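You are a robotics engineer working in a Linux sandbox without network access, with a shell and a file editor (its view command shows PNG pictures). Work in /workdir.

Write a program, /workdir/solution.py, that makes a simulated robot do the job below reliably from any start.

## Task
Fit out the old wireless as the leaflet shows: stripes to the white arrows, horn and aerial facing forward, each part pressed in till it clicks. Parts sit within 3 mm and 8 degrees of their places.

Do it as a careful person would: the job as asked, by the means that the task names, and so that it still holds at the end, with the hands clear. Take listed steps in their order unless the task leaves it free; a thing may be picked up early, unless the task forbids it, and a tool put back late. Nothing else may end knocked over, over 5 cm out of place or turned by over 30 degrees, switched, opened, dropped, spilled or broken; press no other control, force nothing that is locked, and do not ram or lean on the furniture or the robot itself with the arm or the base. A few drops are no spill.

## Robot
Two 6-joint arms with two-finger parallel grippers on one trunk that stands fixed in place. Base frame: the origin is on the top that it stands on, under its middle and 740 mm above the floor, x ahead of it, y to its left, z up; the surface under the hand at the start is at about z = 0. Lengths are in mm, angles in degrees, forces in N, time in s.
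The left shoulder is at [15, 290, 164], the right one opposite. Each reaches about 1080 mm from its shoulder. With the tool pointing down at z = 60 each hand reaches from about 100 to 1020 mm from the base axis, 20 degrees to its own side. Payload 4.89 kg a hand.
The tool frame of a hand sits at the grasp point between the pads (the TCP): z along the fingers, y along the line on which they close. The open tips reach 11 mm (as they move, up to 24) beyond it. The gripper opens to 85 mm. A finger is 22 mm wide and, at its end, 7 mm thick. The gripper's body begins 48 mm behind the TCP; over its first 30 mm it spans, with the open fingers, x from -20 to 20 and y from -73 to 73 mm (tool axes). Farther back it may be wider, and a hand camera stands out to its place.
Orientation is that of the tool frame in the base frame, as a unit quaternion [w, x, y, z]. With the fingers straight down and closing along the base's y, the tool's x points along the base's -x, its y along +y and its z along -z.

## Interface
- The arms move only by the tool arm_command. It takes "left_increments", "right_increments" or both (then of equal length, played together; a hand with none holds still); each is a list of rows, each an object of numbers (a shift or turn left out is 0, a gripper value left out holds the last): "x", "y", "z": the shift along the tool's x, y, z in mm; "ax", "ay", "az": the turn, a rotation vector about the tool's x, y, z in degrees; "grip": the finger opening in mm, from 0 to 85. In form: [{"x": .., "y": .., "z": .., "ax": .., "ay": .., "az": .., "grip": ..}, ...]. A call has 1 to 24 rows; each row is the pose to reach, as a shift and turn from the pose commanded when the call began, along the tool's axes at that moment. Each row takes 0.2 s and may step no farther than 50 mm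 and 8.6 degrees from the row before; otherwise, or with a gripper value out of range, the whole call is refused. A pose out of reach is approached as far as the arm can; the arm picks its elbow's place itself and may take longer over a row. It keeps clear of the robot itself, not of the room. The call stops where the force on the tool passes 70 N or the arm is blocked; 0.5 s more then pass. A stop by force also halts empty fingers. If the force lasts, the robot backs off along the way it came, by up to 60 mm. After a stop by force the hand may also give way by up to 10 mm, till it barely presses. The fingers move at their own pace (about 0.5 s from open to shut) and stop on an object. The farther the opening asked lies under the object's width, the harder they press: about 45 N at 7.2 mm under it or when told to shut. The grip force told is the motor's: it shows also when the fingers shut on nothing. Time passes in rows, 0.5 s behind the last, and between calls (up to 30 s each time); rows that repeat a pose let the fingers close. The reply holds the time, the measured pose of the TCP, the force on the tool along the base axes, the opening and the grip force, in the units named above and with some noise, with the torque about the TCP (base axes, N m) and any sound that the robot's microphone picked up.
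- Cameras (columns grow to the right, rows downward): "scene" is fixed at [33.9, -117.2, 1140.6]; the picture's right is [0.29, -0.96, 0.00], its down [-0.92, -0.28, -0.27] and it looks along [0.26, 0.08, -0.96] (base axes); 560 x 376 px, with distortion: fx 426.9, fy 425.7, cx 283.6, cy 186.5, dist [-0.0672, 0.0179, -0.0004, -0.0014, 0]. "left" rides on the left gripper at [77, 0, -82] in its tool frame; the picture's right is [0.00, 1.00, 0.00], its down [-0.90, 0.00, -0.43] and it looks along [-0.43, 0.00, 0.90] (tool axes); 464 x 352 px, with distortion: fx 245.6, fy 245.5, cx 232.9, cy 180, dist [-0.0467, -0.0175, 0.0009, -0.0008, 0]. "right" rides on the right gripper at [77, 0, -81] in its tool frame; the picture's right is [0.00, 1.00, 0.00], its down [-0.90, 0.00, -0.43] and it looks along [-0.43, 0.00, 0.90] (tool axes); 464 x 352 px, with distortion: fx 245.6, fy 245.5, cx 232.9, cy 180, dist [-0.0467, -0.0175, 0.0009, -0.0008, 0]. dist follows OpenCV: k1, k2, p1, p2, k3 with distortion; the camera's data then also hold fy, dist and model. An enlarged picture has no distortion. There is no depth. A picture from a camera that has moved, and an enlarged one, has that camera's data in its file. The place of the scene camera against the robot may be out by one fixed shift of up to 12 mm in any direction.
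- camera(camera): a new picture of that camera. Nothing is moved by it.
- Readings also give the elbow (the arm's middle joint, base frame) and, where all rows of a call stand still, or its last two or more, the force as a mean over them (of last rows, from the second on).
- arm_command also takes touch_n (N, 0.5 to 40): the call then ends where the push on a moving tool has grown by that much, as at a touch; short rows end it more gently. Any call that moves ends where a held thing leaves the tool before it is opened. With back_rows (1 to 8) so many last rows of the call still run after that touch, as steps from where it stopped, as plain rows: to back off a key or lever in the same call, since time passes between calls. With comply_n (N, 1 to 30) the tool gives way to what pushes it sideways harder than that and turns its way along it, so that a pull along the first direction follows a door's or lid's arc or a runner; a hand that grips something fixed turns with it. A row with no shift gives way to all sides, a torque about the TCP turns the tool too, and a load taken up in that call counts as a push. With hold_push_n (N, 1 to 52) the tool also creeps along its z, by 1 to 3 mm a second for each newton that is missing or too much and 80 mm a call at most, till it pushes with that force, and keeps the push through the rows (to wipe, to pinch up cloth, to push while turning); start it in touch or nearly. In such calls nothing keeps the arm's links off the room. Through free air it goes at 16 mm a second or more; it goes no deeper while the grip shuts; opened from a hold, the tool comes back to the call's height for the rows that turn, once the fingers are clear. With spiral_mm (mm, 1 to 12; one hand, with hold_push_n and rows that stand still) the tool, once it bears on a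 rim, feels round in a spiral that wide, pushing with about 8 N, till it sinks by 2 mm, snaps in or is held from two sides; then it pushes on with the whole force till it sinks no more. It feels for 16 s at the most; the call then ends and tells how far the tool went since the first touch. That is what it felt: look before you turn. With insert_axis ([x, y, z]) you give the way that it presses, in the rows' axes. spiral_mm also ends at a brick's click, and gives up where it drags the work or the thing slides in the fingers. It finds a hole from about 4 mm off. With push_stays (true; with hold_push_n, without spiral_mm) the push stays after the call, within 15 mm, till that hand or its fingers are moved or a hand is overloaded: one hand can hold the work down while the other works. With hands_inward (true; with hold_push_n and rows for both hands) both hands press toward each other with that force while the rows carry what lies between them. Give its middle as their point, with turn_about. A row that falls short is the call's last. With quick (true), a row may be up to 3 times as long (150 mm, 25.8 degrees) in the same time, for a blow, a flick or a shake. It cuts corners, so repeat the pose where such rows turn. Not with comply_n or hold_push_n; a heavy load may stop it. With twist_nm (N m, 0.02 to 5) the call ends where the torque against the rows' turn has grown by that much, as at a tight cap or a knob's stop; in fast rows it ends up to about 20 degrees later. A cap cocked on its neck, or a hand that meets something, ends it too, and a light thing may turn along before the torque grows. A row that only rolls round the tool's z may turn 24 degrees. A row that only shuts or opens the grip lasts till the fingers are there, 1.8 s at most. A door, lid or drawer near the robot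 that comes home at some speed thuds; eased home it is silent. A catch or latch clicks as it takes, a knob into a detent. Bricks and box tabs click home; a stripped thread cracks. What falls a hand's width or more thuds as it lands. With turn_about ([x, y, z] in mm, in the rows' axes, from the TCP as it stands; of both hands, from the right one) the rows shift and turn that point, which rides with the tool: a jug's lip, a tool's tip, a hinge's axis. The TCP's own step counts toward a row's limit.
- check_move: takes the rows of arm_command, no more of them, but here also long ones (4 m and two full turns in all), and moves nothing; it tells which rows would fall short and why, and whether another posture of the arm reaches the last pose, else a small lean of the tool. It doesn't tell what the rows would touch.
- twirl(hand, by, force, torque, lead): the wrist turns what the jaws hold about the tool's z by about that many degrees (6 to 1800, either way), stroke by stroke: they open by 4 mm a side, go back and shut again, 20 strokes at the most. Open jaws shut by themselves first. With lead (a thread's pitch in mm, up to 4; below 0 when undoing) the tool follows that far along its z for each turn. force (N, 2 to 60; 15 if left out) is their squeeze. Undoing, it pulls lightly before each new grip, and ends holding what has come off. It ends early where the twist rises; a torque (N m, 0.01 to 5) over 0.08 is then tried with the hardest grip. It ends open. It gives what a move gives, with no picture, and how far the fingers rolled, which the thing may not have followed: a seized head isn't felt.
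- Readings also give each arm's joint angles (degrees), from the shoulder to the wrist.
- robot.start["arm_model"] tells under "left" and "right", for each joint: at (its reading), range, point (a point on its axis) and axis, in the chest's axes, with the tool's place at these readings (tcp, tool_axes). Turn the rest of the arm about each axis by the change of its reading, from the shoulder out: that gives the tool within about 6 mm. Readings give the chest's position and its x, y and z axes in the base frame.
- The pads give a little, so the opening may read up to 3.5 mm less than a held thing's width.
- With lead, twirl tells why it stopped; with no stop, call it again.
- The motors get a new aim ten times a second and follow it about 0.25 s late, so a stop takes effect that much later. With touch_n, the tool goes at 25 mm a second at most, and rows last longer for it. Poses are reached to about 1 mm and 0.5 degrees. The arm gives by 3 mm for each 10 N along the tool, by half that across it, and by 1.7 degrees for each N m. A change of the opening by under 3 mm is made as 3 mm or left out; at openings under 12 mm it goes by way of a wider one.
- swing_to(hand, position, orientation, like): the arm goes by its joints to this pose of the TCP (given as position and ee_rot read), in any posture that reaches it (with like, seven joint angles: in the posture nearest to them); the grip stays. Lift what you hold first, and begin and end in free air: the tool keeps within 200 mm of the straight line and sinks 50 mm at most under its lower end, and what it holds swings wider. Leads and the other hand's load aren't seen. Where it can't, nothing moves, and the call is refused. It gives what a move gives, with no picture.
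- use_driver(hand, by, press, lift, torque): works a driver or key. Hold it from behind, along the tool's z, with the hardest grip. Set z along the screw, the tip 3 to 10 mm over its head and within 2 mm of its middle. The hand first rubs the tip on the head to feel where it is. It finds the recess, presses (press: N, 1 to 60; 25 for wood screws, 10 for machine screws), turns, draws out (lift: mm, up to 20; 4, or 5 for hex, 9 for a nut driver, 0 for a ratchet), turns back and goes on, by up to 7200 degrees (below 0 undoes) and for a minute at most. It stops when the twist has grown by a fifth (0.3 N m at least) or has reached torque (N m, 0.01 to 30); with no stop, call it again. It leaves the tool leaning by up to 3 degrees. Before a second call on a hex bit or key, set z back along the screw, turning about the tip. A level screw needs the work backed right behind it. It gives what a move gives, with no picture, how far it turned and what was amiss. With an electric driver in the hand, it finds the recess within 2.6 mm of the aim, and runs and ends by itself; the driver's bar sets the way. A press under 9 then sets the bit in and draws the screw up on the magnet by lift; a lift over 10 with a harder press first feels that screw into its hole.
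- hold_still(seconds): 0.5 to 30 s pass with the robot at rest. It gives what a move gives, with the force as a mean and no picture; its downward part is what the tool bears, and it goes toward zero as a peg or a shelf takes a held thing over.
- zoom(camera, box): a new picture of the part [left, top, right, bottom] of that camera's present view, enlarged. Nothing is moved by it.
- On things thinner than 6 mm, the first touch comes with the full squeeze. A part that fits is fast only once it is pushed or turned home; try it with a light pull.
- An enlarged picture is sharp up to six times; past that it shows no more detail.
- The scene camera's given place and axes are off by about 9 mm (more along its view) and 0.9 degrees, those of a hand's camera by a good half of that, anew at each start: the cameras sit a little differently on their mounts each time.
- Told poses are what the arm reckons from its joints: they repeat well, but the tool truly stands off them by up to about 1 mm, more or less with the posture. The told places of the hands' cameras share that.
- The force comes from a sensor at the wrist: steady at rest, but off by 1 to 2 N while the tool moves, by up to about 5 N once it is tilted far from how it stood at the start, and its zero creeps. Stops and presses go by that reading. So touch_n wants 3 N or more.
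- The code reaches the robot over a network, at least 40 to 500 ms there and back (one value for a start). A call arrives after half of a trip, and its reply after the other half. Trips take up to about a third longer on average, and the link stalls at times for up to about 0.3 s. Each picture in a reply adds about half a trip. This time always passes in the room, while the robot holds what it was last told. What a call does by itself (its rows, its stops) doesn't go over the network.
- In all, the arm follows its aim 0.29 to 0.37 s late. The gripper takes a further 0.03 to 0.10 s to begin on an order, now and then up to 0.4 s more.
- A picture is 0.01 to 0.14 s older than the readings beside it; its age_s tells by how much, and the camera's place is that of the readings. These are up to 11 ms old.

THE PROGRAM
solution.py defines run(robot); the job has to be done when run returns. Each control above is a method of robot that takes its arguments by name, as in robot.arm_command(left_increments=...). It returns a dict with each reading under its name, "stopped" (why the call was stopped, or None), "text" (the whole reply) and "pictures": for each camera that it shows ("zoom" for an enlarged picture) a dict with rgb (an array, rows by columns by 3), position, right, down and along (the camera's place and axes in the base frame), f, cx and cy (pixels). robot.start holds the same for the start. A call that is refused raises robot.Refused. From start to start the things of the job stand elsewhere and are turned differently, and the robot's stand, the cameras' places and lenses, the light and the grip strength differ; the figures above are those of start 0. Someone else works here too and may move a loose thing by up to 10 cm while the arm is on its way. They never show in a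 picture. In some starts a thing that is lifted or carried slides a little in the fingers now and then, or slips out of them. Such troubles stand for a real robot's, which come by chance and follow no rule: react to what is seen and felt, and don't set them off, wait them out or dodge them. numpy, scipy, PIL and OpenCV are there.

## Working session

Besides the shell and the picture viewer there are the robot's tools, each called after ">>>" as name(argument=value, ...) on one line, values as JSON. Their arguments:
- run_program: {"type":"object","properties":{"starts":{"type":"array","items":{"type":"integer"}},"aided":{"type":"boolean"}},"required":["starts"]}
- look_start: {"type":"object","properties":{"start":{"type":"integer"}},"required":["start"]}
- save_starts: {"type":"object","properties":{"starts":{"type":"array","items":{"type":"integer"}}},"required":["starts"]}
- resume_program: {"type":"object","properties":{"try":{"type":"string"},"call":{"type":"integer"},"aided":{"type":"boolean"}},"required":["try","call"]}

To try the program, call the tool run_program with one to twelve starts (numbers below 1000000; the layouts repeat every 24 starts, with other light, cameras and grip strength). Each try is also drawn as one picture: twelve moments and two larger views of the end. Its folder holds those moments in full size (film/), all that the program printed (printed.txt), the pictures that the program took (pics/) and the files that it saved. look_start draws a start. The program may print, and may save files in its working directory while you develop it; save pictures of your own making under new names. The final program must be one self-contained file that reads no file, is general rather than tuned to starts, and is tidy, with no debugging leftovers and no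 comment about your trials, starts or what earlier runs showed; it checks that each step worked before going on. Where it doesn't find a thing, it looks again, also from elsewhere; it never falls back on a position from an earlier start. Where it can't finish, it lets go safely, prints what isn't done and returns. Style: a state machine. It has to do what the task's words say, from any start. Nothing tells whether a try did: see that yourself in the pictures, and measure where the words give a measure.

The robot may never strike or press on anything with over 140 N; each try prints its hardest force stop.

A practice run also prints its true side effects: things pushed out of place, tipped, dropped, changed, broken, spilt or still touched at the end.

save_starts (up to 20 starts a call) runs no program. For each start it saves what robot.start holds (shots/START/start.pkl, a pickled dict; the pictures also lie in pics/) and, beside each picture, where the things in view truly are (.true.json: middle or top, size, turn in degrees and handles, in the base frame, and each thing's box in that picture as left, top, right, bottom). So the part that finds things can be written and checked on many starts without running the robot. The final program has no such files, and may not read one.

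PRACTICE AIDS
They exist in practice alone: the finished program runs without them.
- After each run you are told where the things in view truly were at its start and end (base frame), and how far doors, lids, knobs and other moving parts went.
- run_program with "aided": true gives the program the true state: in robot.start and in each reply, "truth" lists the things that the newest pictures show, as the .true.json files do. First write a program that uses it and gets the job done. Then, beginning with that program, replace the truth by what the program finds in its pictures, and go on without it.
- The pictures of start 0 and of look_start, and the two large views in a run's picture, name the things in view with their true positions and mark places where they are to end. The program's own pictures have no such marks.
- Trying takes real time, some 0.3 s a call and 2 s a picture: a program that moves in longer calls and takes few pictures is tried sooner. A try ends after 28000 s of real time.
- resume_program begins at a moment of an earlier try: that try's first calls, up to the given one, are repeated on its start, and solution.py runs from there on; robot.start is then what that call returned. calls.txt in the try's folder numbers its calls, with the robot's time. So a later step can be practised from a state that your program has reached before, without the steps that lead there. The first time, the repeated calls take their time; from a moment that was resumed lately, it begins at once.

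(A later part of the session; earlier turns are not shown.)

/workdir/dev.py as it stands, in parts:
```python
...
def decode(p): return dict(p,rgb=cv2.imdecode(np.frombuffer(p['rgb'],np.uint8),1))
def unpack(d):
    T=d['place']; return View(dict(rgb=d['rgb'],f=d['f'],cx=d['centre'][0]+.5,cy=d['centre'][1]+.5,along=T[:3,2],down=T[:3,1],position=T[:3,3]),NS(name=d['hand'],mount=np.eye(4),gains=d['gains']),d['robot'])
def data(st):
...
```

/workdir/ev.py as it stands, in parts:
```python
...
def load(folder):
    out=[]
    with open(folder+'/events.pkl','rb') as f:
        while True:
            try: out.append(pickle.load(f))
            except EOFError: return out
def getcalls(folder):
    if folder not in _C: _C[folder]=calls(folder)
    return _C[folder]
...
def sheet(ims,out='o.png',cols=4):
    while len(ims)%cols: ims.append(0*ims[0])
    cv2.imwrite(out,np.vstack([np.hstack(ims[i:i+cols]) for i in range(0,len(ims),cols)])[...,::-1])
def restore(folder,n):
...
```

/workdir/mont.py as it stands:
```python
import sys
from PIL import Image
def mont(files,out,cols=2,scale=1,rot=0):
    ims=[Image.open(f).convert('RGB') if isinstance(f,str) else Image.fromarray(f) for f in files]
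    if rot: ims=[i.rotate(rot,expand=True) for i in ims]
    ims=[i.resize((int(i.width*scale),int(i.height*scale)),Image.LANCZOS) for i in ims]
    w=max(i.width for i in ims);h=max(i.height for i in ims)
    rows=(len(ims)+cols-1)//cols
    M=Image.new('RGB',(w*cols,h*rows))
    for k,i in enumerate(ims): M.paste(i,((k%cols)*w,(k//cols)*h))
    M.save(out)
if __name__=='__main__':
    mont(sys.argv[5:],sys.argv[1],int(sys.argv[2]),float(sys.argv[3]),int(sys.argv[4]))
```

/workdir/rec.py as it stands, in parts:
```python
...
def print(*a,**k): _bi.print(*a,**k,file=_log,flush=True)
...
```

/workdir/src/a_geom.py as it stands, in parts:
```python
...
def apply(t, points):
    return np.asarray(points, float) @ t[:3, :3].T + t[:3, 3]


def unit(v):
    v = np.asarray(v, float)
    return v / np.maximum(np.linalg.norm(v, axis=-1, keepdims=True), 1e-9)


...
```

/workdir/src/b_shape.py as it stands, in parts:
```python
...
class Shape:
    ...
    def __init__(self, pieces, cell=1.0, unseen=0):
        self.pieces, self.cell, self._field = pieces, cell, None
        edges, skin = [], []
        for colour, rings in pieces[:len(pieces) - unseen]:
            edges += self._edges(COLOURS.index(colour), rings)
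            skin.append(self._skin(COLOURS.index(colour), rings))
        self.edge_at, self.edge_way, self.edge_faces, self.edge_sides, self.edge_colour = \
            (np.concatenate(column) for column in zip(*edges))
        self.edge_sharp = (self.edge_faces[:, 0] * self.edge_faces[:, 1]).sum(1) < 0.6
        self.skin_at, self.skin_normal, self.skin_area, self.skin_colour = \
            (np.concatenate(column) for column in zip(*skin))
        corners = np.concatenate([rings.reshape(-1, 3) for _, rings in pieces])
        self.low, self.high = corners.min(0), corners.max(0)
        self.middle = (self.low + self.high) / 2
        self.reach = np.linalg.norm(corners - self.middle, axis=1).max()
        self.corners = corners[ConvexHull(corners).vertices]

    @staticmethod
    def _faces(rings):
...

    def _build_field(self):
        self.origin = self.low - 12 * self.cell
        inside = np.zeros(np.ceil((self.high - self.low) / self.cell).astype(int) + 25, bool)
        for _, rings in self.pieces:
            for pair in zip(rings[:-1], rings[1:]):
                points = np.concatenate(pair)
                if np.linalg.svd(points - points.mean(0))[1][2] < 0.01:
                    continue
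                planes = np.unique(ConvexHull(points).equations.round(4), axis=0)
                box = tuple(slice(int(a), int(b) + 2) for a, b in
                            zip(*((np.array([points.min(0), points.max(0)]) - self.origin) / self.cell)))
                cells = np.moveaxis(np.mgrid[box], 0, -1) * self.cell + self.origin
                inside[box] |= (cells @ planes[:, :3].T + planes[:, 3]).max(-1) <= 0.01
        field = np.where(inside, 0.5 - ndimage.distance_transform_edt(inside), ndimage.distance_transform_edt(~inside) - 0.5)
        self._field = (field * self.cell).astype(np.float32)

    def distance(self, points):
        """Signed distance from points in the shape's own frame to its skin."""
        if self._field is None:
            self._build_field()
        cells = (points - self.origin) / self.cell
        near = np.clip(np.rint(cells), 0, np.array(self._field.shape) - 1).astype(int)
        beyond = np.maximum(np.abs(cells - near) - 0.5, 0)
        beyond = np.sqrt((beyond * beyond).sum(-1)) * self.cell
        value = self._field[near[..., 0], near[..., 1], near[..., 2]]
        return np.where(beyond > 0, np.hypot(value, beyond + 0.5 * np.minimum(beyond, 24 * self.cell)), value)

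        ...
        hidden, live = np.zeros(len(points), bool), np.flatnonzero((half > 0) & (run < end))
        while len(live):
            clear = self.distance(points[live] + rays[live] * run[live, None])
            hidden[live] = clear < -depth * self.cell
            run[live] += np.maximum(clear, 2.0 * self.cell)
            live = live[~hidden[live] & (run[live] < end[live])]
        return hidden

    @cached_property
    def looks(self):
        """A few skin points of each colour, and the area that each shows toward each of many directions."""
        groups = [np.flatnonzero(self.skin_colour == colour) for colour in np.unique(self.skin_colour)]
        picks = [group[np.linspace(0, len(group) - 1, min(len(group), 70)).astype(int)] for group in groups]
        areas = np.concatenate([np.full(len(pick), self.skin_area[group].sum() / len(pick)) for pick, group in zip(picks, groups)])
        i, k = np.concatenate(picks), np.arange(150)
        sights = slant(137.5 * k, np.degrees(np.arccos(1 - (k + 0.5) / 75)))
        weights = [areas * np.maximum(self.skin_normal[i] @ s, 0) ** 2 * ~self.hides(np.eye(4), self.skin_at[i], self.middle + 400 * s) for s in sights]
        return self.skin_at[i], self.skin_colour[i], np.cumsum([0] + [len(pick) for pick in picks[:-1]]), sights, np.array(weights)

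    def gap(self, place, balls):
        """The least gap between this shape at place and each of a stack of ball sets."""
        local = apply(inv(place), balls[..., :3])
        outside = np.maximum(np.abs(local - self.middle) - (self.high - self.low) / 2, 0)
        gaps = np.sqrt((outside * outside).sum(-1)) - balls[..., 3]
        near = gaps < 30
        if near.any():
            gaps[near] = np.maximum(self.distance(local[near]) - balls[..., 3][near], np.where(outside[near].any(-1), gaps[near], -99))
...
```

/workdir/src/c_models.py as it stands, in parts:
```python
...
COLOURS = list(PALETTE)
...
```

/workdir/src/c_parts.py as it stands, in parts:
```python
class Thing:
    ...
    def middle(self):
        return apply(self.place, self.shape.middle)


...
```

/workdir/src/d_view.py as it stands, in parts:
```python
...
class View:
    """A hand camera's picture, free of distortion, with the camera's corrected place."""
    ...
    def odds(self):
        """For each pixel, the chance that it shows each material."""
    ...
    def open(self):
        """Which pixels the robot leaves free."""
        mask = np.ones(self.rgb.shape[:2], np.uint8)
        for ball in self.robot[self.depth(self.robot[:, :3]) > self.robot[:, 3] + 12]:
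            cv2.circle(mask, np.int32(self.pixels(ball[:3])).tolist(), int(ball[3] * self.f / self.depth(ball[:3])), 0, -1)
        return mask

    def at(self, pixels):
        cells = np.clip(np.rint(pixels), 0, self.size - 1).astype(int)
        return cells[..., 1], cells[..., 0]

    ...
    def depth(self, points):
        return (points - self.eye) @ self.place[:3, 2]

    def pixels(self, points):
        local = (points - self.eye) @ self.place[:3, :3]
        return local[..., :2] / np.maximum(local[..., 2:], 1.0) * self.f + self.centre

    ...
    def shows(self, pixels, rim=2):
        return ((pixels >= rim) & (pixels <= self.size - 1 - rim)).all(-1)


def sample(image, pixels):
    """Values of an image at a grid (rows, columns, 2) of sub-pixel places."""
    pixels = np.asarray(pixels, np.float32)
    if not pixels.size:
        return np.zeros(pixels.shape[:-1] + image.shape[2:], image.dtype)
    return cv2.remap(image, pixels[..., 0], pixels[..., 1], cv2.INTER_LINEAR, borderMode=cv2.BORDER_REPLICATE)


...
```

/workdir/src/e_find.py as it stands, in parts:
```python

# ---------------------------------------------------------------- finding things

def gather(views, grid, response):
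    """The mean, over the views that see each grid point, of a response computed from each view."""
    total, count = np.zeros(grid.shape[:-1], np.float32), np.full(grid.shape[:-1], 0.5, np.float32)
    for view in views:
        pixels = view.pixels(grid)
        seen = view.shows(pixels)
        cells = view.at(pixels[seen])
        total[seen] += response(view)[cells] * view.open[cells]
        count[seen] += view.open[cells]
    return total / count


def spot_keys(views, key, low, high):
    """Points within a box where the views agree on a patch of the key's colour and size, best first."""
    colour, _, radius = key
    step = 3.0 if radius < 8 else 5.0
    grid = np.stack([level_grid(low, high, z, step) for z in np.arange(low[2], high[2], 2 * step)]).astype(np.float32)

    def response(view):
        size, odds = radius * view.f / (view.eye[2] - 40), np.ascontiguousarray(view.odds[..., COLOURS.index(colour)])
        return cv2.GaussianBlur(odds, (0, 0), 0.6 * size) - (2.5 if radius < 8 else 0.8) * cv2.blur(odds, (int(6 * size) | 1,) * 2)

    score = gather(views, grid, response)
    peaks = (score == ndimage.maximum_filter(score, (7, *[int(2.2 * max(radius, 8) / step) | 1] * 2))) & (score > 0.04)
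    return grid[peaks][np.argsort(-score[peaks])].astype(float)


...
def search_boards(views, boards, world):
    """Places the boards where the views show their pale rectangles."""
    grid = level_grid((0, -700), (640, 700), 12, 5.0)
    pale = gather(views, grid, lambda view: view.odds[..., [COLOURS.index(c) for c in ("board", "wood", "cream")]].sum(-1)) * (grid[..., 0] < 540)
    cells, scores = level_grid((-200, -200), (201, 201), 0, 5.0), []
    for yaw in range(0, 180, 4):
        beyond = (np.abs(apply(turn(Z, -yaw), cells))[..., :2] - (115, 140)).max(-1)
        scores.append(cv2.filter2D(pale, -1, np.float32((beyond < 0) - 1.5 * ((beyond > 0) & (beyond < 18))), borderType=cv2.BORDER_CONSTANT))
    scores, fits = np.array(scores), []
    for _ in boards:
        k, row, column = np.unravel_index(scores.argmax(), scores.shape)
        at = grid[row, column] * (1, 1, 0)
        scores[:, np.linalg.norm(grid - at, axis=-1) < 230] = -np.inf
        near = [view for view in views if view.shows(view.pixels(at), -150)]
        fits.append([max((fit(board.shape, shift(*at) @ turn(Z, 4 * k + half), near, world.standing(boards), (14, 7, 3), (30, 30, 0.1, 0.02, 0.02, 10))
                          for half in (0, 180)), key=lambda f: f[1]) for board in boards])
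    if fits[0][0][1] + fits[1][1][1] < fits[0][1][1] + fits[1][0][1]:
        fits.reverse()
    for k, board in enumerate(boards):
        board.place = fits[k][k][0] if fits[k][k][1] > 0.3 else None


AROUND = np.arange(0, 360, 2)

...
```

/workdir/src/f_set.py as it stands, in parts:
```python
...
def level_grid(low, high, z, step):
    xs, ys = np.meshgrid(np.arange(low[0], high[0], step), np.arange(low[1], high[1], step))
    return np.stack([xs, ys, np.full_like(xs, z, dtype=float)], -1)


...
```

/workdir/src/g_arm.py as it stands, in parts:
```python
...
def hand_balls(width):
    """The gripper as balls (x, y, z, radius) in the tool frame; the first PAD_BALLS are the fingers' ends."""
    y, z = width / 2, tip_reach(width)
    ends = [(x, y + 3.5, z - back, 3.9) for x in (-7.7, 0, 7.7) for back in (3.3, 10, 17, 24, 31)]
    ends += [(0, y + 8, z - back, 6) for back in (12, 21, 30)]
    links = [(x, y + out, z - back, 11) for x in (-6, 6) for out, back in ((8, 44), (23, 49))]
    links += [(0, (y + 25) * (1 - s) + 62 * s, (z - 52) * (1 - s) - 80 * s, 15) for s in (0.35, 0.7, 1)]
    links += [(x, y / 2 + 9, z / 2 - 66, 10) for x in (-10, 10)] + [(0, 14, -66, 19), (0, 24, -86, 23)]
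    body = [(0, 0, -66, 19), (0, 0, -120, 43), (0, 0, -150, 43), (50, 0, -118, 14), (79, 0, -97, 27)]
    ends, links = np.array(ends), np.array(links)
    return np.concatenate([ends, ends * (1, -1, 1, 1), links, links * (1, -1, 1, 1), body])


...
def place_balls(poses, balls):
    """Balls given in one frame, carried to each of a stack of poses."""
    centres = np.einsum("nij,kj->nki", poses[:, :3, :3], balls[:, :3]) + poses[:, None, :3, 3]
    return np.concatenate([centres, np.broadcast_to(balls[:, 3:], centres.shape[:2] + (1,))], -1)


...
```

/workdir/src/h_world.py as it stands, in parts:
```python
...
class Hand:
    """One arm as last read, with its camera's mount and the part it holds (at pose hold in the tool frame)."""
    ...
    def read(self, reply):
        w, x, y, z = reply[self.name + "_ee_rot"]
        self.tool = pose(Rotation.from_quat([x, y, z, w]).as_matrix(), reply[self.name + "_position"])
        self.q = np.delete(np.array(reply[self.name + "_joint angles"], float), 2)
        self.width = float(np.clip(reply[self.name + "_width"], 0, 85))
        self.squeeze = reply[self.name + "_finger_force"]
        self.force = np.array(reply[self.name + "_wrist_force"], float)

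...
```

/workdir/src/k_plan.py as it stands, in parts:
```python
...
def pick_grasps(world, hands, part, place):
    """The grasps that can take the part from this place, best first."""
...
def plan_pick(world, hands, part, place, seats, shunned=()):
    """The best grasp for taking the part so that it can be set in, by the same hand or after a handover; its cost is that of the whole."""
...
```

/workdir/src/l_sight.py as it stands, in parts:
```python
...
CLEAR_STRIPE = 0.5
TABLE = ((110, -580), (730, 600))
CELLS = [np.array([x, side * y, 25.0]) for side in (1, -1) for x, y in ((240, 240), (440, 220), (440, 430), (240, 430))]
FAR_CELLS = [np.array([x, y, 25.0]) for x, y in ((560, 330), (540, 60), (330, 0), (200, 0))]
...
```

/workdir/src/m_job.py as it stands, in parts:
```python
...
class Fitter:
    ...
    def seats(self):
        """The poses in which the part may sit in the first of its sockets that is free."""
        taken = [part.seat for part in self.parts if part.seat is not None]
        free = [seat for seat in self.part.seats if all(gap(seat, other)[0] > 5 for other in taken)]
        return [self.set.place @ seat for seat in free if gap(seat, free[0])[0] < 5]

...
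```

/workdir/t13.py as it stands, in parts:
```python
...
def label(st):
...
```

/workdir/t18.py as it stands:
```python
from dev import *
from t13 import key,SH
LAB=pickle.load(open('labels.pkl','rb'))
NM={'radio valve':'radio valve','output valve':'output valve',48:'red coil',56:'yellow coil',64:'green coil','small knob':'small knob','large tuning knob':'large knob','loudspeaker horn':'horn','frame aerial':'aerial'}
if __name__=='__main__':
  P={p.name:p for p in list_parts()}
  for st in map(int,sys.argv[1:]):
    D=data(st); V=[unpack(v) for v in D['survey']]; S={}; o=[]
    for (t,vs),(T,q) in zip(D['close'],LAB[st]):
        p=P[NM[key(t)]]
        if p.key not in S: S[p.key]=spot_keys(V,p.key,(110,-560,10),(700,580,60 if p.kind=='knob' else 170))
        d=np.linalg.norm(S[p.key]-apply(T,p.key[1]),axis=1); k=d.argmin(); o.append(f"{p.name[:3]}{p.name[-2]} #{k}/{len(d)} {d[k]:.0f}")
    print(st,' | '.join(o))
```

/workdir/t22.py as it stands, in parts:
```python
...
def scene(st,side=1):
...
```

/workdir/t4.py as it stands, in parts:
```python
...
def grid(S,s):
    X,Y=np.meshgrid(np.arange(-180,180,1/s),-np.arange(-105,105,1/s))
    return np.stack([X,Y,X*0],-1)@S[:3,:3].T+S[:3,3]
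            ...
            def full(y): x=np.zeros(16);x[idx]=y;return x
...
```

View /workdir/o.png

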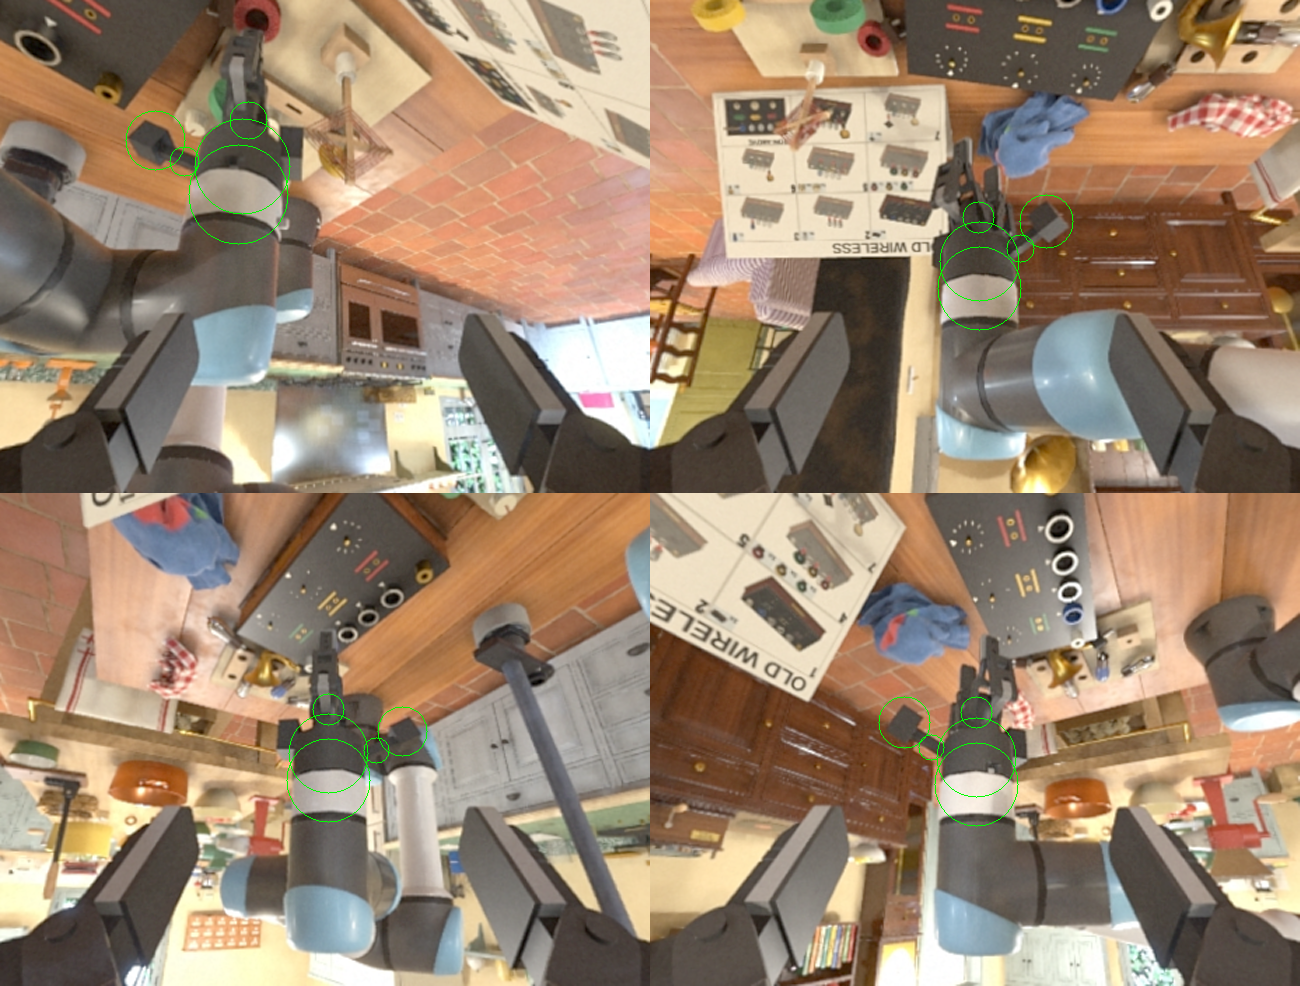

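```bash
cd /workdir && export OMP_NUM_THREADS=1 OPENBLAS_NUM_THREADS=1 && cat > t29.py <<'E'
from ev import *
f='runs/013_start0'; C=getcalls(f); H={n:Hand(n,C[0][2]) for n in('left','right')}; ims=[]
S=pickle.load(open('runs/012_start0/states.pkl','rb'))[127]; H['right'].mount=S['hands'][1][0]
box=np.array([(x,y,z) for x in(-53,-30) for y in(-14,14) for z in(-81,-113)],float)
for n,(nm,kw,r) in enumerate(C):
    if 'left_position' in r:
        for h in H.values(): h.read(r)
    if nm in('camera','zoom') and n in(7,24,35,44,34,43,29,38):
        o=H['left']; v=View(decode(list(r['pictures'].values())[0]),H['right'],np.zeros((0,4))); k=1100/v.f
        im=cv2.resize(v.rgb,None,fx=k,fy=k,interpolation=cv2.INTER_CUBIC); im=(255*(im/255.)**.55).astype(np.uint8)
        P=(v.pixels(apply(o.tool,box))+.5)*k
        for i in range(8):
            for b in(1,2,4):
                if not i&b: cv2.line(im,np.int32(P[i]).tolist(),np.int32(P[i|b]).tolist(),(0,255,0),1)
        ims.append(cv2.getRectSubPix(im,(300,300),tuple(map(float,P.mean(0)))))
sheet(ims,'o.png',4)
E
python t29.py
```

```text
(no output)
```

View /workdir/o.png

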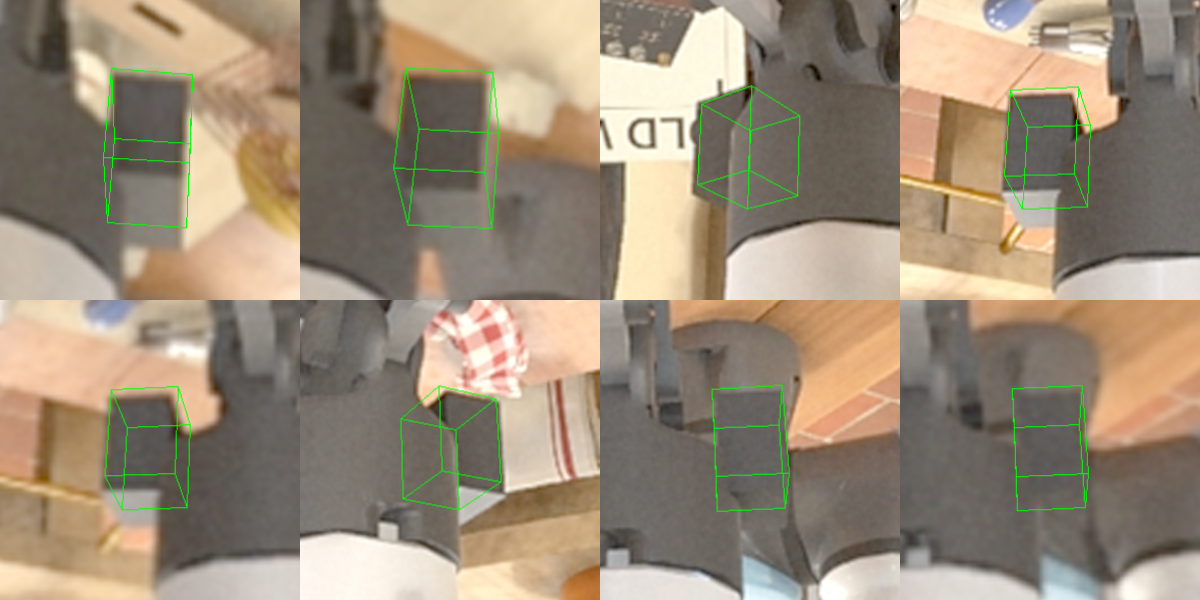

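```bash
cd /workdir && export OMP_NUM_THREADS=1 OPENBLAS_NUM_THREADS=1 && sed -i 's/(50, 0, -118, 14), (79, 0, -97, 27)\]/(50, 0, -118, 14), (79, 0, -97, 27),\n            (-43, -7, -92, 15), (-43, 7, -92, 15), (-40, 0, -108, 20)]/' src/g_arm.py && cat > t28.py <<'E'
from ev import *
f='runs/012_start1'
F=restore(f,441)
for p in F.parts[7:]: print(p.name,None if p.place is None else p.middle.round())
for p in F.parts[7:]:
    if p.place is None: continue
    F.part=p; t=time.time(); picks=pick_grasps(F.world,F.rig.hands,p,p.place); g=plan_pick(F.world,F.rig.hands,p,p.place,F.seats())
    print(p.name,len(picks),picks and (picks[0].cost,picks[0].hand.name),g and (g.cost,g.hand.name),time.time()-t)
print([ (t['name'],t['centre'],t['yaw']) for t in getcalls(f)[446][2]['truth'] if 'centre' in t])
E
python t28.py; grep -E "find|study" runs/012_start1/printed.txt | head -22 | cut -c1-120
```

```text
large knob [ 181. -354.   23.]
small knob [ 410. -274.   23.]
small knob [ 410. -274.   23.]
horn [181. 235.  50.]
aerial [ 421. -361.  109.]
large knob 262 (np.float64(0.9368764587903723), 'left') (np.float64(1.6492366910416654), 'left') 3.560438394546509
small knob 0 [] None 0.428586483001709
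small knob 0 [] None 0.4277350902557373
horn 1465 (np.float64(0.11577853931842061), 'right') (np.float64(3.8870375906603085), 'right') 6.43412709236145
aerial 229 (np.float64(0.22931641900437832), 'right') (np.float64(0.6931667270712302), 'right') 1.0114428997039795
   [63] find horn [181. 235.  50.]
   [68] study aerial q0.50 at [ 421. -361.  109.] err[ 0.8 -0.5 -1.2] tilt 0/0 yaw -72/-73
   [68] find aerial [ 421. -361.  109.]
   [68] find red coil [ 251. -372.   18.]
   [68] find yellow coil [ 317. -432.   55.]
   [68] find green coil [ 324. -281.   59.]
   [68] find output valve [244. 325.  26.]
   [68] find large knob [ 181. -354.   23.]
   [68] find small knob [ 410. -274.   23.]
   [68] find small knob [ 410. -274.   23.]
   [68] find radio valve [299. 379.  25.]
   [72] study radio valve q0.65 at [300. 235.  26.] err[-0.3 -0.5 -0.8] tilt 85/86 yaw -50/-16
   [72] find radio valve [300. 235.  26.]
   [78] study radio valve q0.59 at [429. 239.  61.] err[-0.6 -1.4 -1.6] tilt 1/0 yaw -90/-65
   [78] find radio valve [429. 239.  61.]
   [83] study radio valve q0.69 at [299. 380.  26.] err[-0.1 -0.4 -1. ] tilt 83/84 yaw 110/27
   [134] study radio valve q0.60 at [300. 235.  25.] err[-0.2 -0.6 -2. ] tilt 88/86 yaw -25/-16
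   [152] study radio valve q0.56 at [430. 240.  62.] err[-0.4  0.  -1.3] tilt 0/0 yaw -90/-65
   [215] study radio valve q0.60 at [302. 200.  25.] err[ 0.1 -0.5 -3.3] tilt 89/86 yaw -149/-51
   [215] find radio valve [302. 200.  25.]
   [221] study radio valve q0.60 at [302. 201.  25.] err[ 0.  -0.3 -3.3] tilt 89/86 yaw -143/-51
   [269] study output valve q0.79 at [243. 325.  26.] err[-0.6 -0.7 -0.7] tilt 86/86 yaw 19/158Traceback (most recent call last):
  File "/workdir/t28.py", line 9, in <module>
    print([ (t['name'],t['centre'],t['yaw']) for t in getcalls(f)[446][2]['truth'] if 'centre' in t])
                                   ~^^^^^^^
KeyError: 'yaw'
```

```bash
cd /workdir && export OMP_NUM_THREADS=1 OPENBLAS_NUM_THREADS=1 && grep -A8 "^\[136 " runs/012_start1/printed.txt | cut -c1-150; grep -B4 -A8 "^\[262 " runs/012_start2/printed.txt | cut -c1-150; cat > t28.py <<'E'
from ev import *
ims=[]
for f,ns in(('runs/012_start1',range(131,146)),('runs/012_start2',range(252,278))):
    C=getcalls(f); k=0
    for n in ns:
        if C[n][2]['pictures']:
            im=cv2.resize(decode(list(C[n][2]['pictures'].values())[0])['rgb'],(320,243)); cv2.putText(im,str(n),(3,14),0,.5,(255,255,0),1); ims.append(im)
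        T=[t for t in C[n][2].get('truth') or [] if 'napkin' in t['name'] or ('valve' in t['name'] and f[-1]=='1' and abs(t['centre'][0]-300)<20 and t['centre'][1]<260)]
        if T and C[n][0]!='zoom': print(n,T[0]['centre'],end=' ')
sheet(ims,'o.png',4)
E
python t28.py
```

```text
[136 335s] PICK right site 2 depth 19 cost 4.5 lean 5 open 39 w 43.5
   [141] last look d[ 1.3 -0.3  0.6] r[0.1 1.5 0. ] err[-0.3 -0.  -0.7] tilt 86/86 yaw -6/-16
     [145] stop:  the held thing left the tool [[-0.4, 0.5, -1.2]]
!! radio valve: it has slipped in the fingers
[145 361s] RECOVER 
[146 362s] EXAMINE radio valve
   [152] study radio valve q0.56 at [430. 240.  62.] err[-0.4  0.  -1.3] tilt 0/0 yaw -90/-65
   [162] stripe 1.19 views 5 elev 0
[162 401s] PICK right site 0 depth 5 cost 0.6 lean 8 open 48 w 11.6
     [248] heard: snap
[250 604s] EXAMINE output valve
   [255] study output valve q0.34 at [503. 445.  15.] err[ 0.3 -0.2 -0.6] tilt 85/86 yaw -69/1
   [262] stripe 0.22 views 5 elev -83
[262 634s] PICK left site 2 depth 20 cost 4.5 lean 15 open 39 w 40.1
   [265] last look d[-0.  -0.6 -0.1] r[-0.6  0.  -0. ] err[ 0.3 -0.2 -1.2] tilt 85/86 yaw 180/1
   [270] track 1v q0.53 s0.00 d[-0.7 -0.5 -1. ] r[ 2.1 -1.  -0.8] err[ 0.6 -0.1 -1.1] tilt 87/85 yaw 179/-1
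   [277] track 2v q0.30 s0.15 d[0.3 1.6 0.8] r[-1.9  0.3  0.8] err[ 0.5  0.4 -0.4] tilt 107/107 yaw 137/-45
   [280] stripe 0.84 views 3 elev 36
[280 674s] HAND_OVER right site 0 depth 11 cost 0.5 lean 0 open 46 w 25.8
   [288] track 2v q0.56 s0.50 d[-0.1 -0.2  0.1] r[-0.3 -0.1  0. ] err[1.3 0.2 0.5] tilt 53/53 yaw -95/-95
[293 702s] CARRY right site 0 depth 11 cost 0.5 lean 0 open 46 w 34.7
   [296] set True [ 0.5 -0.   0.3] 0.02
132 [300.0, 236.0, 27.0] 133 [300.0, 236.0, 27.0] 135 [300.0, 236.0, 27.0] 137 [300.0, 236.0, 27.0] 138 [300.0, 236.0, 27.0] 139 [300.0, 236.0, 27.0] 140 [300.0, 236.0, 27.0] 142 [300.0, 236.0, 27.0] 143 [300.0, 236.0, 27.0] 144 [300.0, 236.0, 27.0] 145 [302.0, 201.0, 28.0] 253 [551.0, 484.0, 23.0] 254 [551.0, 484.0, 23.0] 256 [551.0, 484.0, 23.0] 258 [551.0, 484.0, 23.0] 260 [551.0, 484.0, 23.0] 261 [551.0, 484.0, 23.0] 263 [551.0, 484.0, 23.0] 264 [551.0, 484.0, 23.0] 266 [551.0, 484.0, 22.0] 267 [550.0, 480.0, 17.0] 268 [550.0, 479.0, 17.0] 269 [548.0, 476.0, 27.0] 271 [460.0, 63.0, 204.0] 272 [459.0, 62.0, 203.0] 274 [458.0, 62.0, 202.0] 275 [458.0, 62.0, 202.0] 277 [458.0, 62.0, 202.0] 
```

View /workdir/o.png

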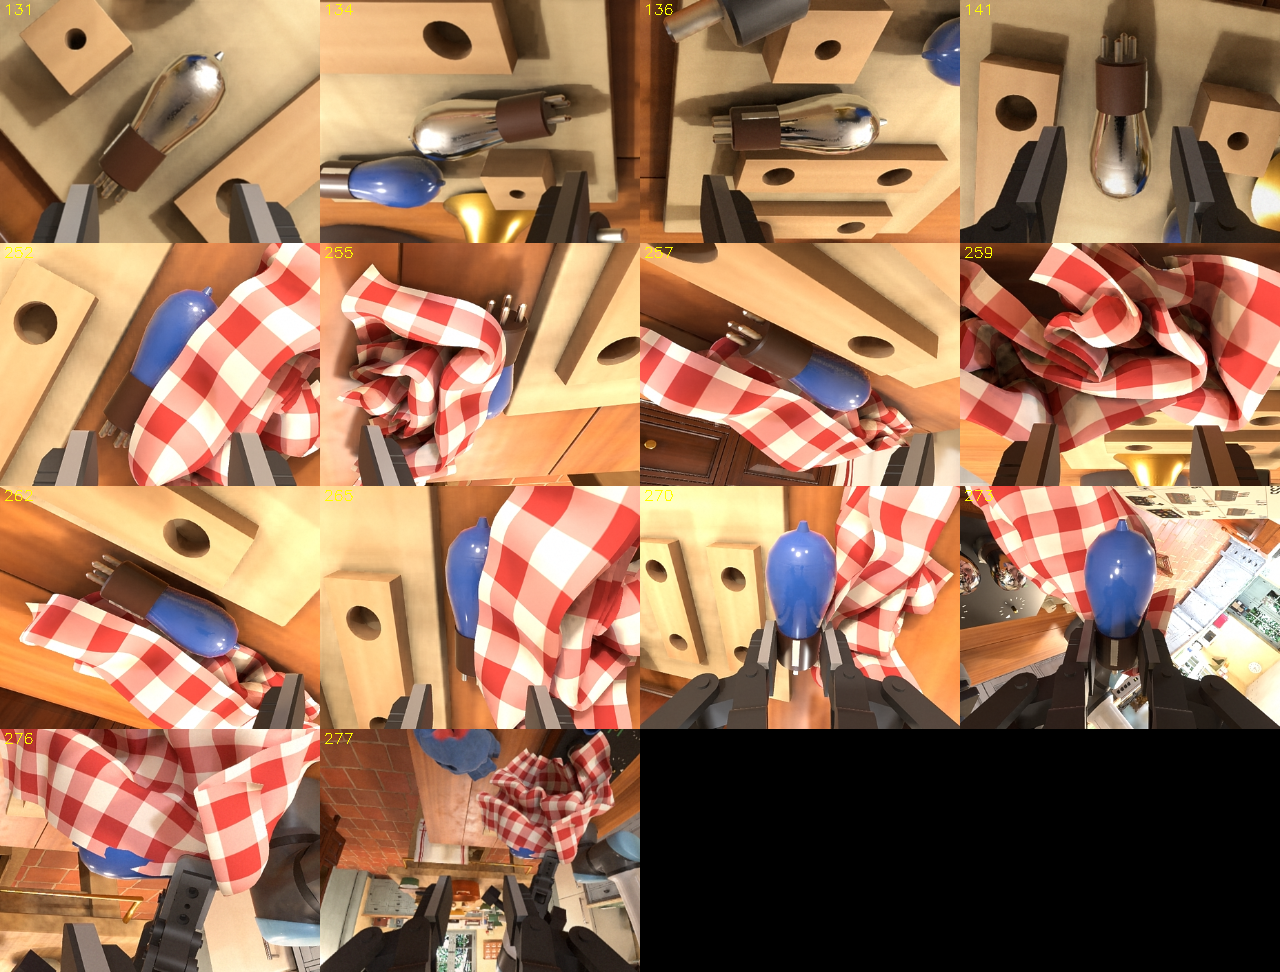

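```bash
cd /workdir && export OMP_NUM_THREADS=1 OPENBLAS_NUM_THREADS=1 && cat > t30.py <<'E'
from dev import *
ims=[]
for st in range(12):
    D=data(st); V=[unpack(d) for d in D['survey']]+[unpack(d) for t,vs in D['close'] for d in vs]
    g=level_grid((110,-600),(720,620),20,2.4).transpose(1,0,2)[::-1,::-1]; out=np.zeros(g.shape,np.uint8); best=np.full(g.shape[:2],-9.)
    for v in V[:len(D['survey'])]:
        px=v.pixels(g); ok=v.shows(px)*v.open[v.at(px)]>0; s=np.where(ok,unit(v.eye-g)[...,2],-9); m=s>best; best[m]=s[m]; out[m]=np.clip(sample(v.rgb*v.hand.gains,px),0,255)[m]
    out=cv2.resize(out,(424,212),interpolation=cv2.INTER_AREA); cv2.putText(out,str(st),(3,14),0,.5,(255,255,0),1); ims.append(out)
cv2.imwrite('o.png',np.vstack([np.hstack(ims[i:i+3]) for i in range(0,12,3)])[...,::-1])
E
python t30.py; cat t19.py | head -40
```

```text
from dev import *
from t13 import key
from t18 import NM,LAB
def test(st):
    D=data(st); V=[unpack(v) for v in D['survey']]; W=World([]); B=list_boards(); P=list_parts(); o=[]
    W.things=[Thing('set',set_shape(),D['set']),Thing('leaflet',leaflet_shape(245),shift(y=[t for t in D['truth'] if t['name']=='leaflet'][0]['centre'][1]))]+B+P
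    t0=time.time(); search_boards(V,B,W)
    for b in B:
        t=[t for t in D['truth'] if t['name']==b.name][0]; o.append(f"{b.name[0]}b "+('none' if b.place is None else f"{np.linalg.norm(b.place[:2,3]-t['centre'][:2]):.1f} {wrap(heading(b.place[:,0])-t['yaw']):.1f}"))
    done=set()
    for p in sorted(P,key=lambda p:('horn','aerial','coil','valve','knob').index(p.kind)-.5*(p.name=='output valve')):
        if p.name in done: continue
        done.add(p.name); F=search(p,V,W); tr=[(T,t) for (t,vs),(T,q) in zip(D['close'],LAB[st]) if NM[key(t)]==p.name]
        same=[x for x in P if x.name==p.name]; r=[]; kept=[]
        for T,q in F:
            c=apply(T,p.shape.middle)
            if any(np.linalg.norm(c-k)<20 for k in kept): continue
            kept.append(c); d=[np.linalg.norm(c-t['centre']) for _,t in tr]; k=np.argmin(d); a=angle(T[:3,2],tr[k][0][:3,2]) if p.kind!='knob' else gap(T,tr[k][0])[1]
            if len(kept)<=len(same): same[len(kept)-1].place=T
            if len(kept)<=len(same)+1: r.append(f"{q:.2f}"+(f"({d[k]:.0f},{a:.0f})" if d[k]<25 else 'X'))
        o.append(p.name[:3]+' '+' '.join(r))
    return f"{st} {time.time()-t0:.0f}s "+' | '.join(o)
if __name__=='__main__':
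    from multiprocessing import Pool
    for r in Pool(2).imap(test,list(map(int,sys.argv[1:]))): print(r,flush=True)
```

View /workdir/o.png

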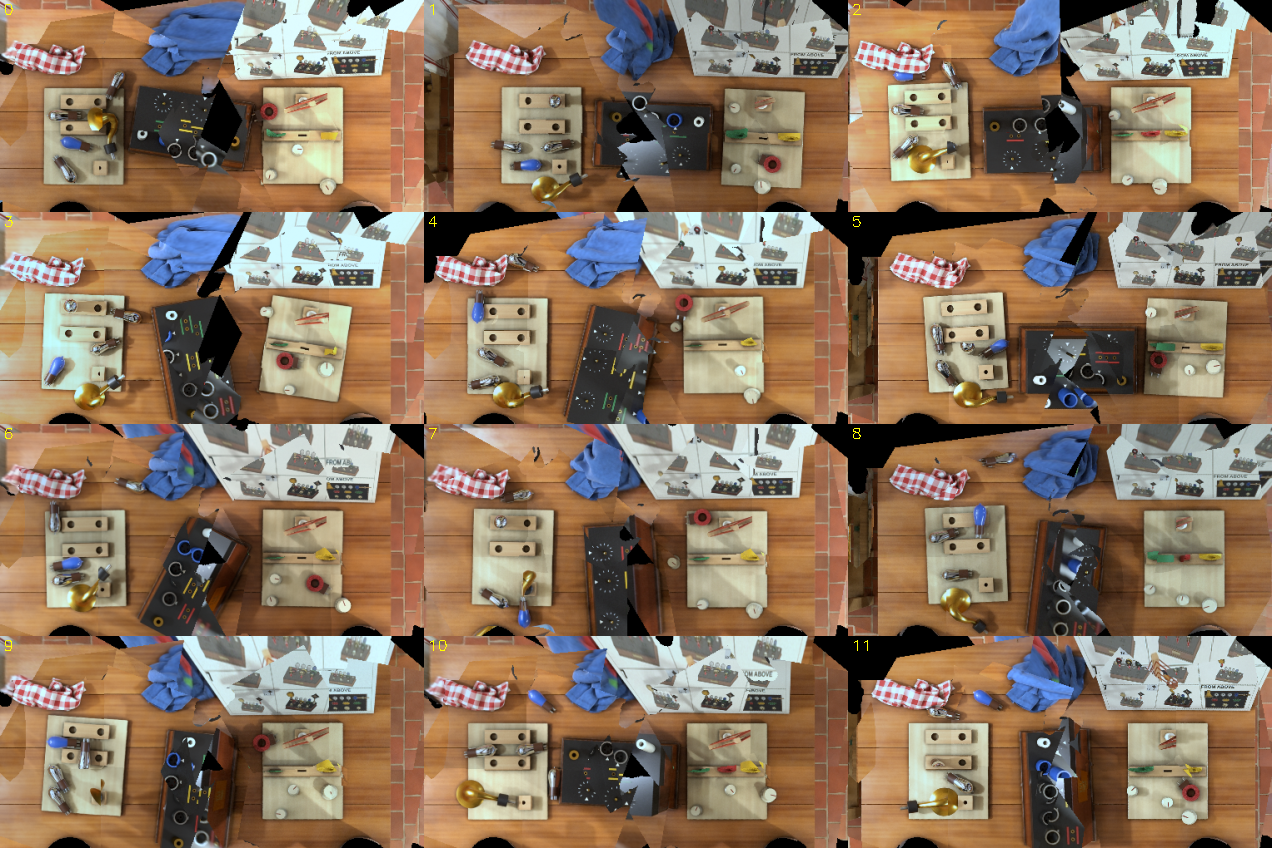

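```bash
cd /workdir && export OMP_NUM_THREADS=1 OPENBLAS_NUM_THREADS=1 && cat > ed.py <<'E'
def sub(f,a,b,n=1):
    p='/workdir/src/'+f+'.py' if '.' not in f else '/workdir/'+f; s=open(p).read(); assert a in s,(f,a[:60]); assert n==0 or s.count(a)==n,(f,s.count(a),a[:60]); open(p,'w').write(s.replace(a,b))
def between(f,a,b,new):
    p='/workdir/src/'+f+'.py'; s=open(p).read(); i=s.index(a); j=s.index(b,i) if b else len(s); open(p,'w').write(s[:i]+new+s[j:])
E
python - <<'E'
from ed import *
sub('b_shape','''        corners = np.concatenate([rings.reshape(-1, 3) for _, rings in pieces])
        self.low,''','''        self._bound(np.concatenate([rings.reshape(-1, 3) for _, rings in pieces]))

    def _bound(self, corners):
        self.low,''')
sub('b_shape','''        self.corners = corners[ConvexHull(corners).vertices]
''','''        self.corners = corners[ConvexHull(corners).vertices]
        self.origin = self.low - 12 * self.cell
''')
sub('b_shape','self.pieces, self.cell, self._field = pieces, cell, None','self.pieces, self.cell = pieces, cell')
between('b_shape','    def _build_field','        for _, rings in self.pieces:\n            for pair','''    def _fill(self, inside):
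''')
between('b_shape','        field = np.where(inside','        cells = (points - self.origin)','''
    @cached_property
    def _field(self):
        inside = np.zeros(np.ceil((self.high - self.low) / self.cell).astype(int) + 25, bool)
        self._fill(inside)
        field = np.where(inside, 0.5 - ndimage.distance_transform_edt(inside), ndimage.distance_transform_edt(~inside) - 0.5)
        return (field * self.cell).astype(np.float32)

    def distance(self, points):
        """Signed distance from points in the shape's own frame to its skin."""
''')
open('src/b_shape.py','a').write('''

class Heap(Shape):
    """Something shapeless that only takes up room, given by the cells that it fills."""

    def __init__(self, points, cell):
        self.points, self.cell = points, cell
        self._bound(np.concatenate([points - cell, points + cell]))

    def _fill(self, inside):
        inside[tuple(np.rint((self.points - self.origin) / self.cell).astype(int).T)] = True
''')
between('e_find','def gather','def spot_keys','''def gather(views, grid, response, mask=lambda view: view.open):
    """The mean of a response computed from each view, over the views that see each grid point, and their number."""
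    total, count = np.zeros((2, *grid.shape[:-1]), np.float32)
    for view in views:
        pixels = view.pixels(grid)
        seen = view.shows(pixels)
        cells = view.at(pixels[seen])
        weight = mask(view)[cells]
        total[seen] += response(view)[cells] * weight
        count[seen] += weight
    return total / (count + 0.5), count


''')
sub('e_find','score = gather(views, grid, response)','score = gather(views, grid, response)[0]')
sub('e_find','''lambda view: view.odds[..., [COLOURS.index(c) for c in ("board", "wood", "cream")]].sum(-1)) *''','''lambda view: view.chance("board", "wood", "cream"))[0] *''')
sub('e_find','''np.ascontiguousarray(view.odds[..., COLOURS.index(colour)])''','view.chance(colour)')
sub('d_view','''    @cached_property
    def open(self):''','''    def chance(self, *colours):
        return self.odds[..., [COLOURS.index(colour) for colour in colours]].sum(-1)

    @cached_property
    def open(self):''')
sub('e_find','''AROUND = np.arange''','''class Cloths(Thing):
    """What else lies on the table, taken to be soft: the room that no view shows to be bare."""

    CELL = 5.0

    def __init__(self):
        super().__init__("cloths", None)
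        self.grid = np.stack([level_grid(*TABLE, z, self.CELL) for z in np.arange(5, 70, self.CELL)]).astype(np.float32)
        self.filled, self.opaque = np.zeros(self.grid.shape[:-1], bool), False

    def update(self, views, parts):
        def beside_parts(view):
            mask = view.open.copy()
            for part in parts:
                if part.place is not None and view.depth(part.middle) > 60:
                    hull = cv2.convexHull(np.int32(view.pixels(apply(part.place, 1.1 * part.shape.corners - 0.1 * part.shape.middle))))
                    cv2.fillConvexPoly(mask, hull, 0)
            return mask

        bare, count = gather(views, self.grid, lambda view: cv2.blur(view.chance("table", "brown", "board", "wood", "black"), (7, 7)), beside_parts)
        self.filled = np.where(count > 1, bare < 0.27, self.filled)
        filled = np.logical_and.accumulate(self.filled | np.roll(self.filled, -2, 0), 0) & self.filled
        patches = ndimage.label(ndimage.binary_opening(filled[2], np.ones((4, 4))))[0]
        large = (np.bincount(patches.ravel()) * self.CELL ** 2 > 2500)[patches] & (patches > 0)
        points = self.grid[filled & ndimage.binary_dilation(large)]
        self.shape, self.place = (Heap(points, self.CELL), np.eye(4)) if len(points) > 50 else (None, None)


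AROUND = np.arange''')
sub('l_sight','TABLE = ((110, -580), (730, 600))\n','')
sub('e_find','''finding things

''','''finding things

TABLE = ((110, -580), (730, 600))


''')
E
cat > t30.py <<'E'
from dev import *
import t22
def one(st):
    D,W,H,P=t22.scene(st); V=[unpack(d) for d in D['survey']]; K=Cloths(); t=time.time(); K.update(V,P); t=time.time()-t
    g=level_grid((110,-600),(720,620),20,2.4).transpose(1,0,2)[::-1,::-1]; out=np.zeros(g.shape,np.uint8); best=np.full(g.shape[:2],-9.)
    for v in V:
        px=v.pixels(g); ok=v.shows(px)*v.open[v.at(px)]>0; s=np.where(ok,unit(v.eye-g)[...,2],-9); m=s>best; best[m]=s[m]; out[m]=np.clip(sample(v.rgb*v.hand.gains,px),0,255)[m]
    out=np.ascontiguousarray(out)
    for z,c in((15,(0,255,0)),(50,(255,255,0))):
        g[...,2]=z; cv2.drawContours(out,cv2.findContours(np.uint8(K.shape.distance(g)<0),1,1)[0],-1,c,1)
    out=cv2.resize(out,(424,212),interpolation=cv2.INTER_AREA); cv2.putText(out,str(st),(3,14),0,.5,(255,255,0),1)
    print(st,round(t,1),[(p.name,round(float(K.shape.gap(K.place,place_balls(p.place[None],p.balls))[0]))) for p in P if p.place is not None and K.shape.gap(K.place,place_balls(p.place[None],p.balls))[0]<25])
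    return out
from multiprocessing import Pool
ims=Pool(2).map(one,range(12))
cv2.imwrite('o.png',np.vstack([np.hstack(ims[i:i+3]) for i in range(0,12,3)])[...,::-1])
E
python t30.py
```

```text
2 0.9 [('output valve', 0)]
3 0.8 [('radio valve', 0), ('radio valve', 17), ('output valve', 0), ('horn', 3)]
4 0.8 [('radio valve', 0), ('output valve', 10), ('red coil', 20)]
5 0.8 []
8 0.8 []
9 0.8 []
0 0.9 []
1 0.8 []
6 0.8 [('radio valve', 0), ('radio valve', 10)]
7 0.8 [('radio valve', 4)]
10 0.8 []
11 0.8 [('radio valve', -4), ('radio valve', 20), ('output valve', 22), ('horn', 4)]
```

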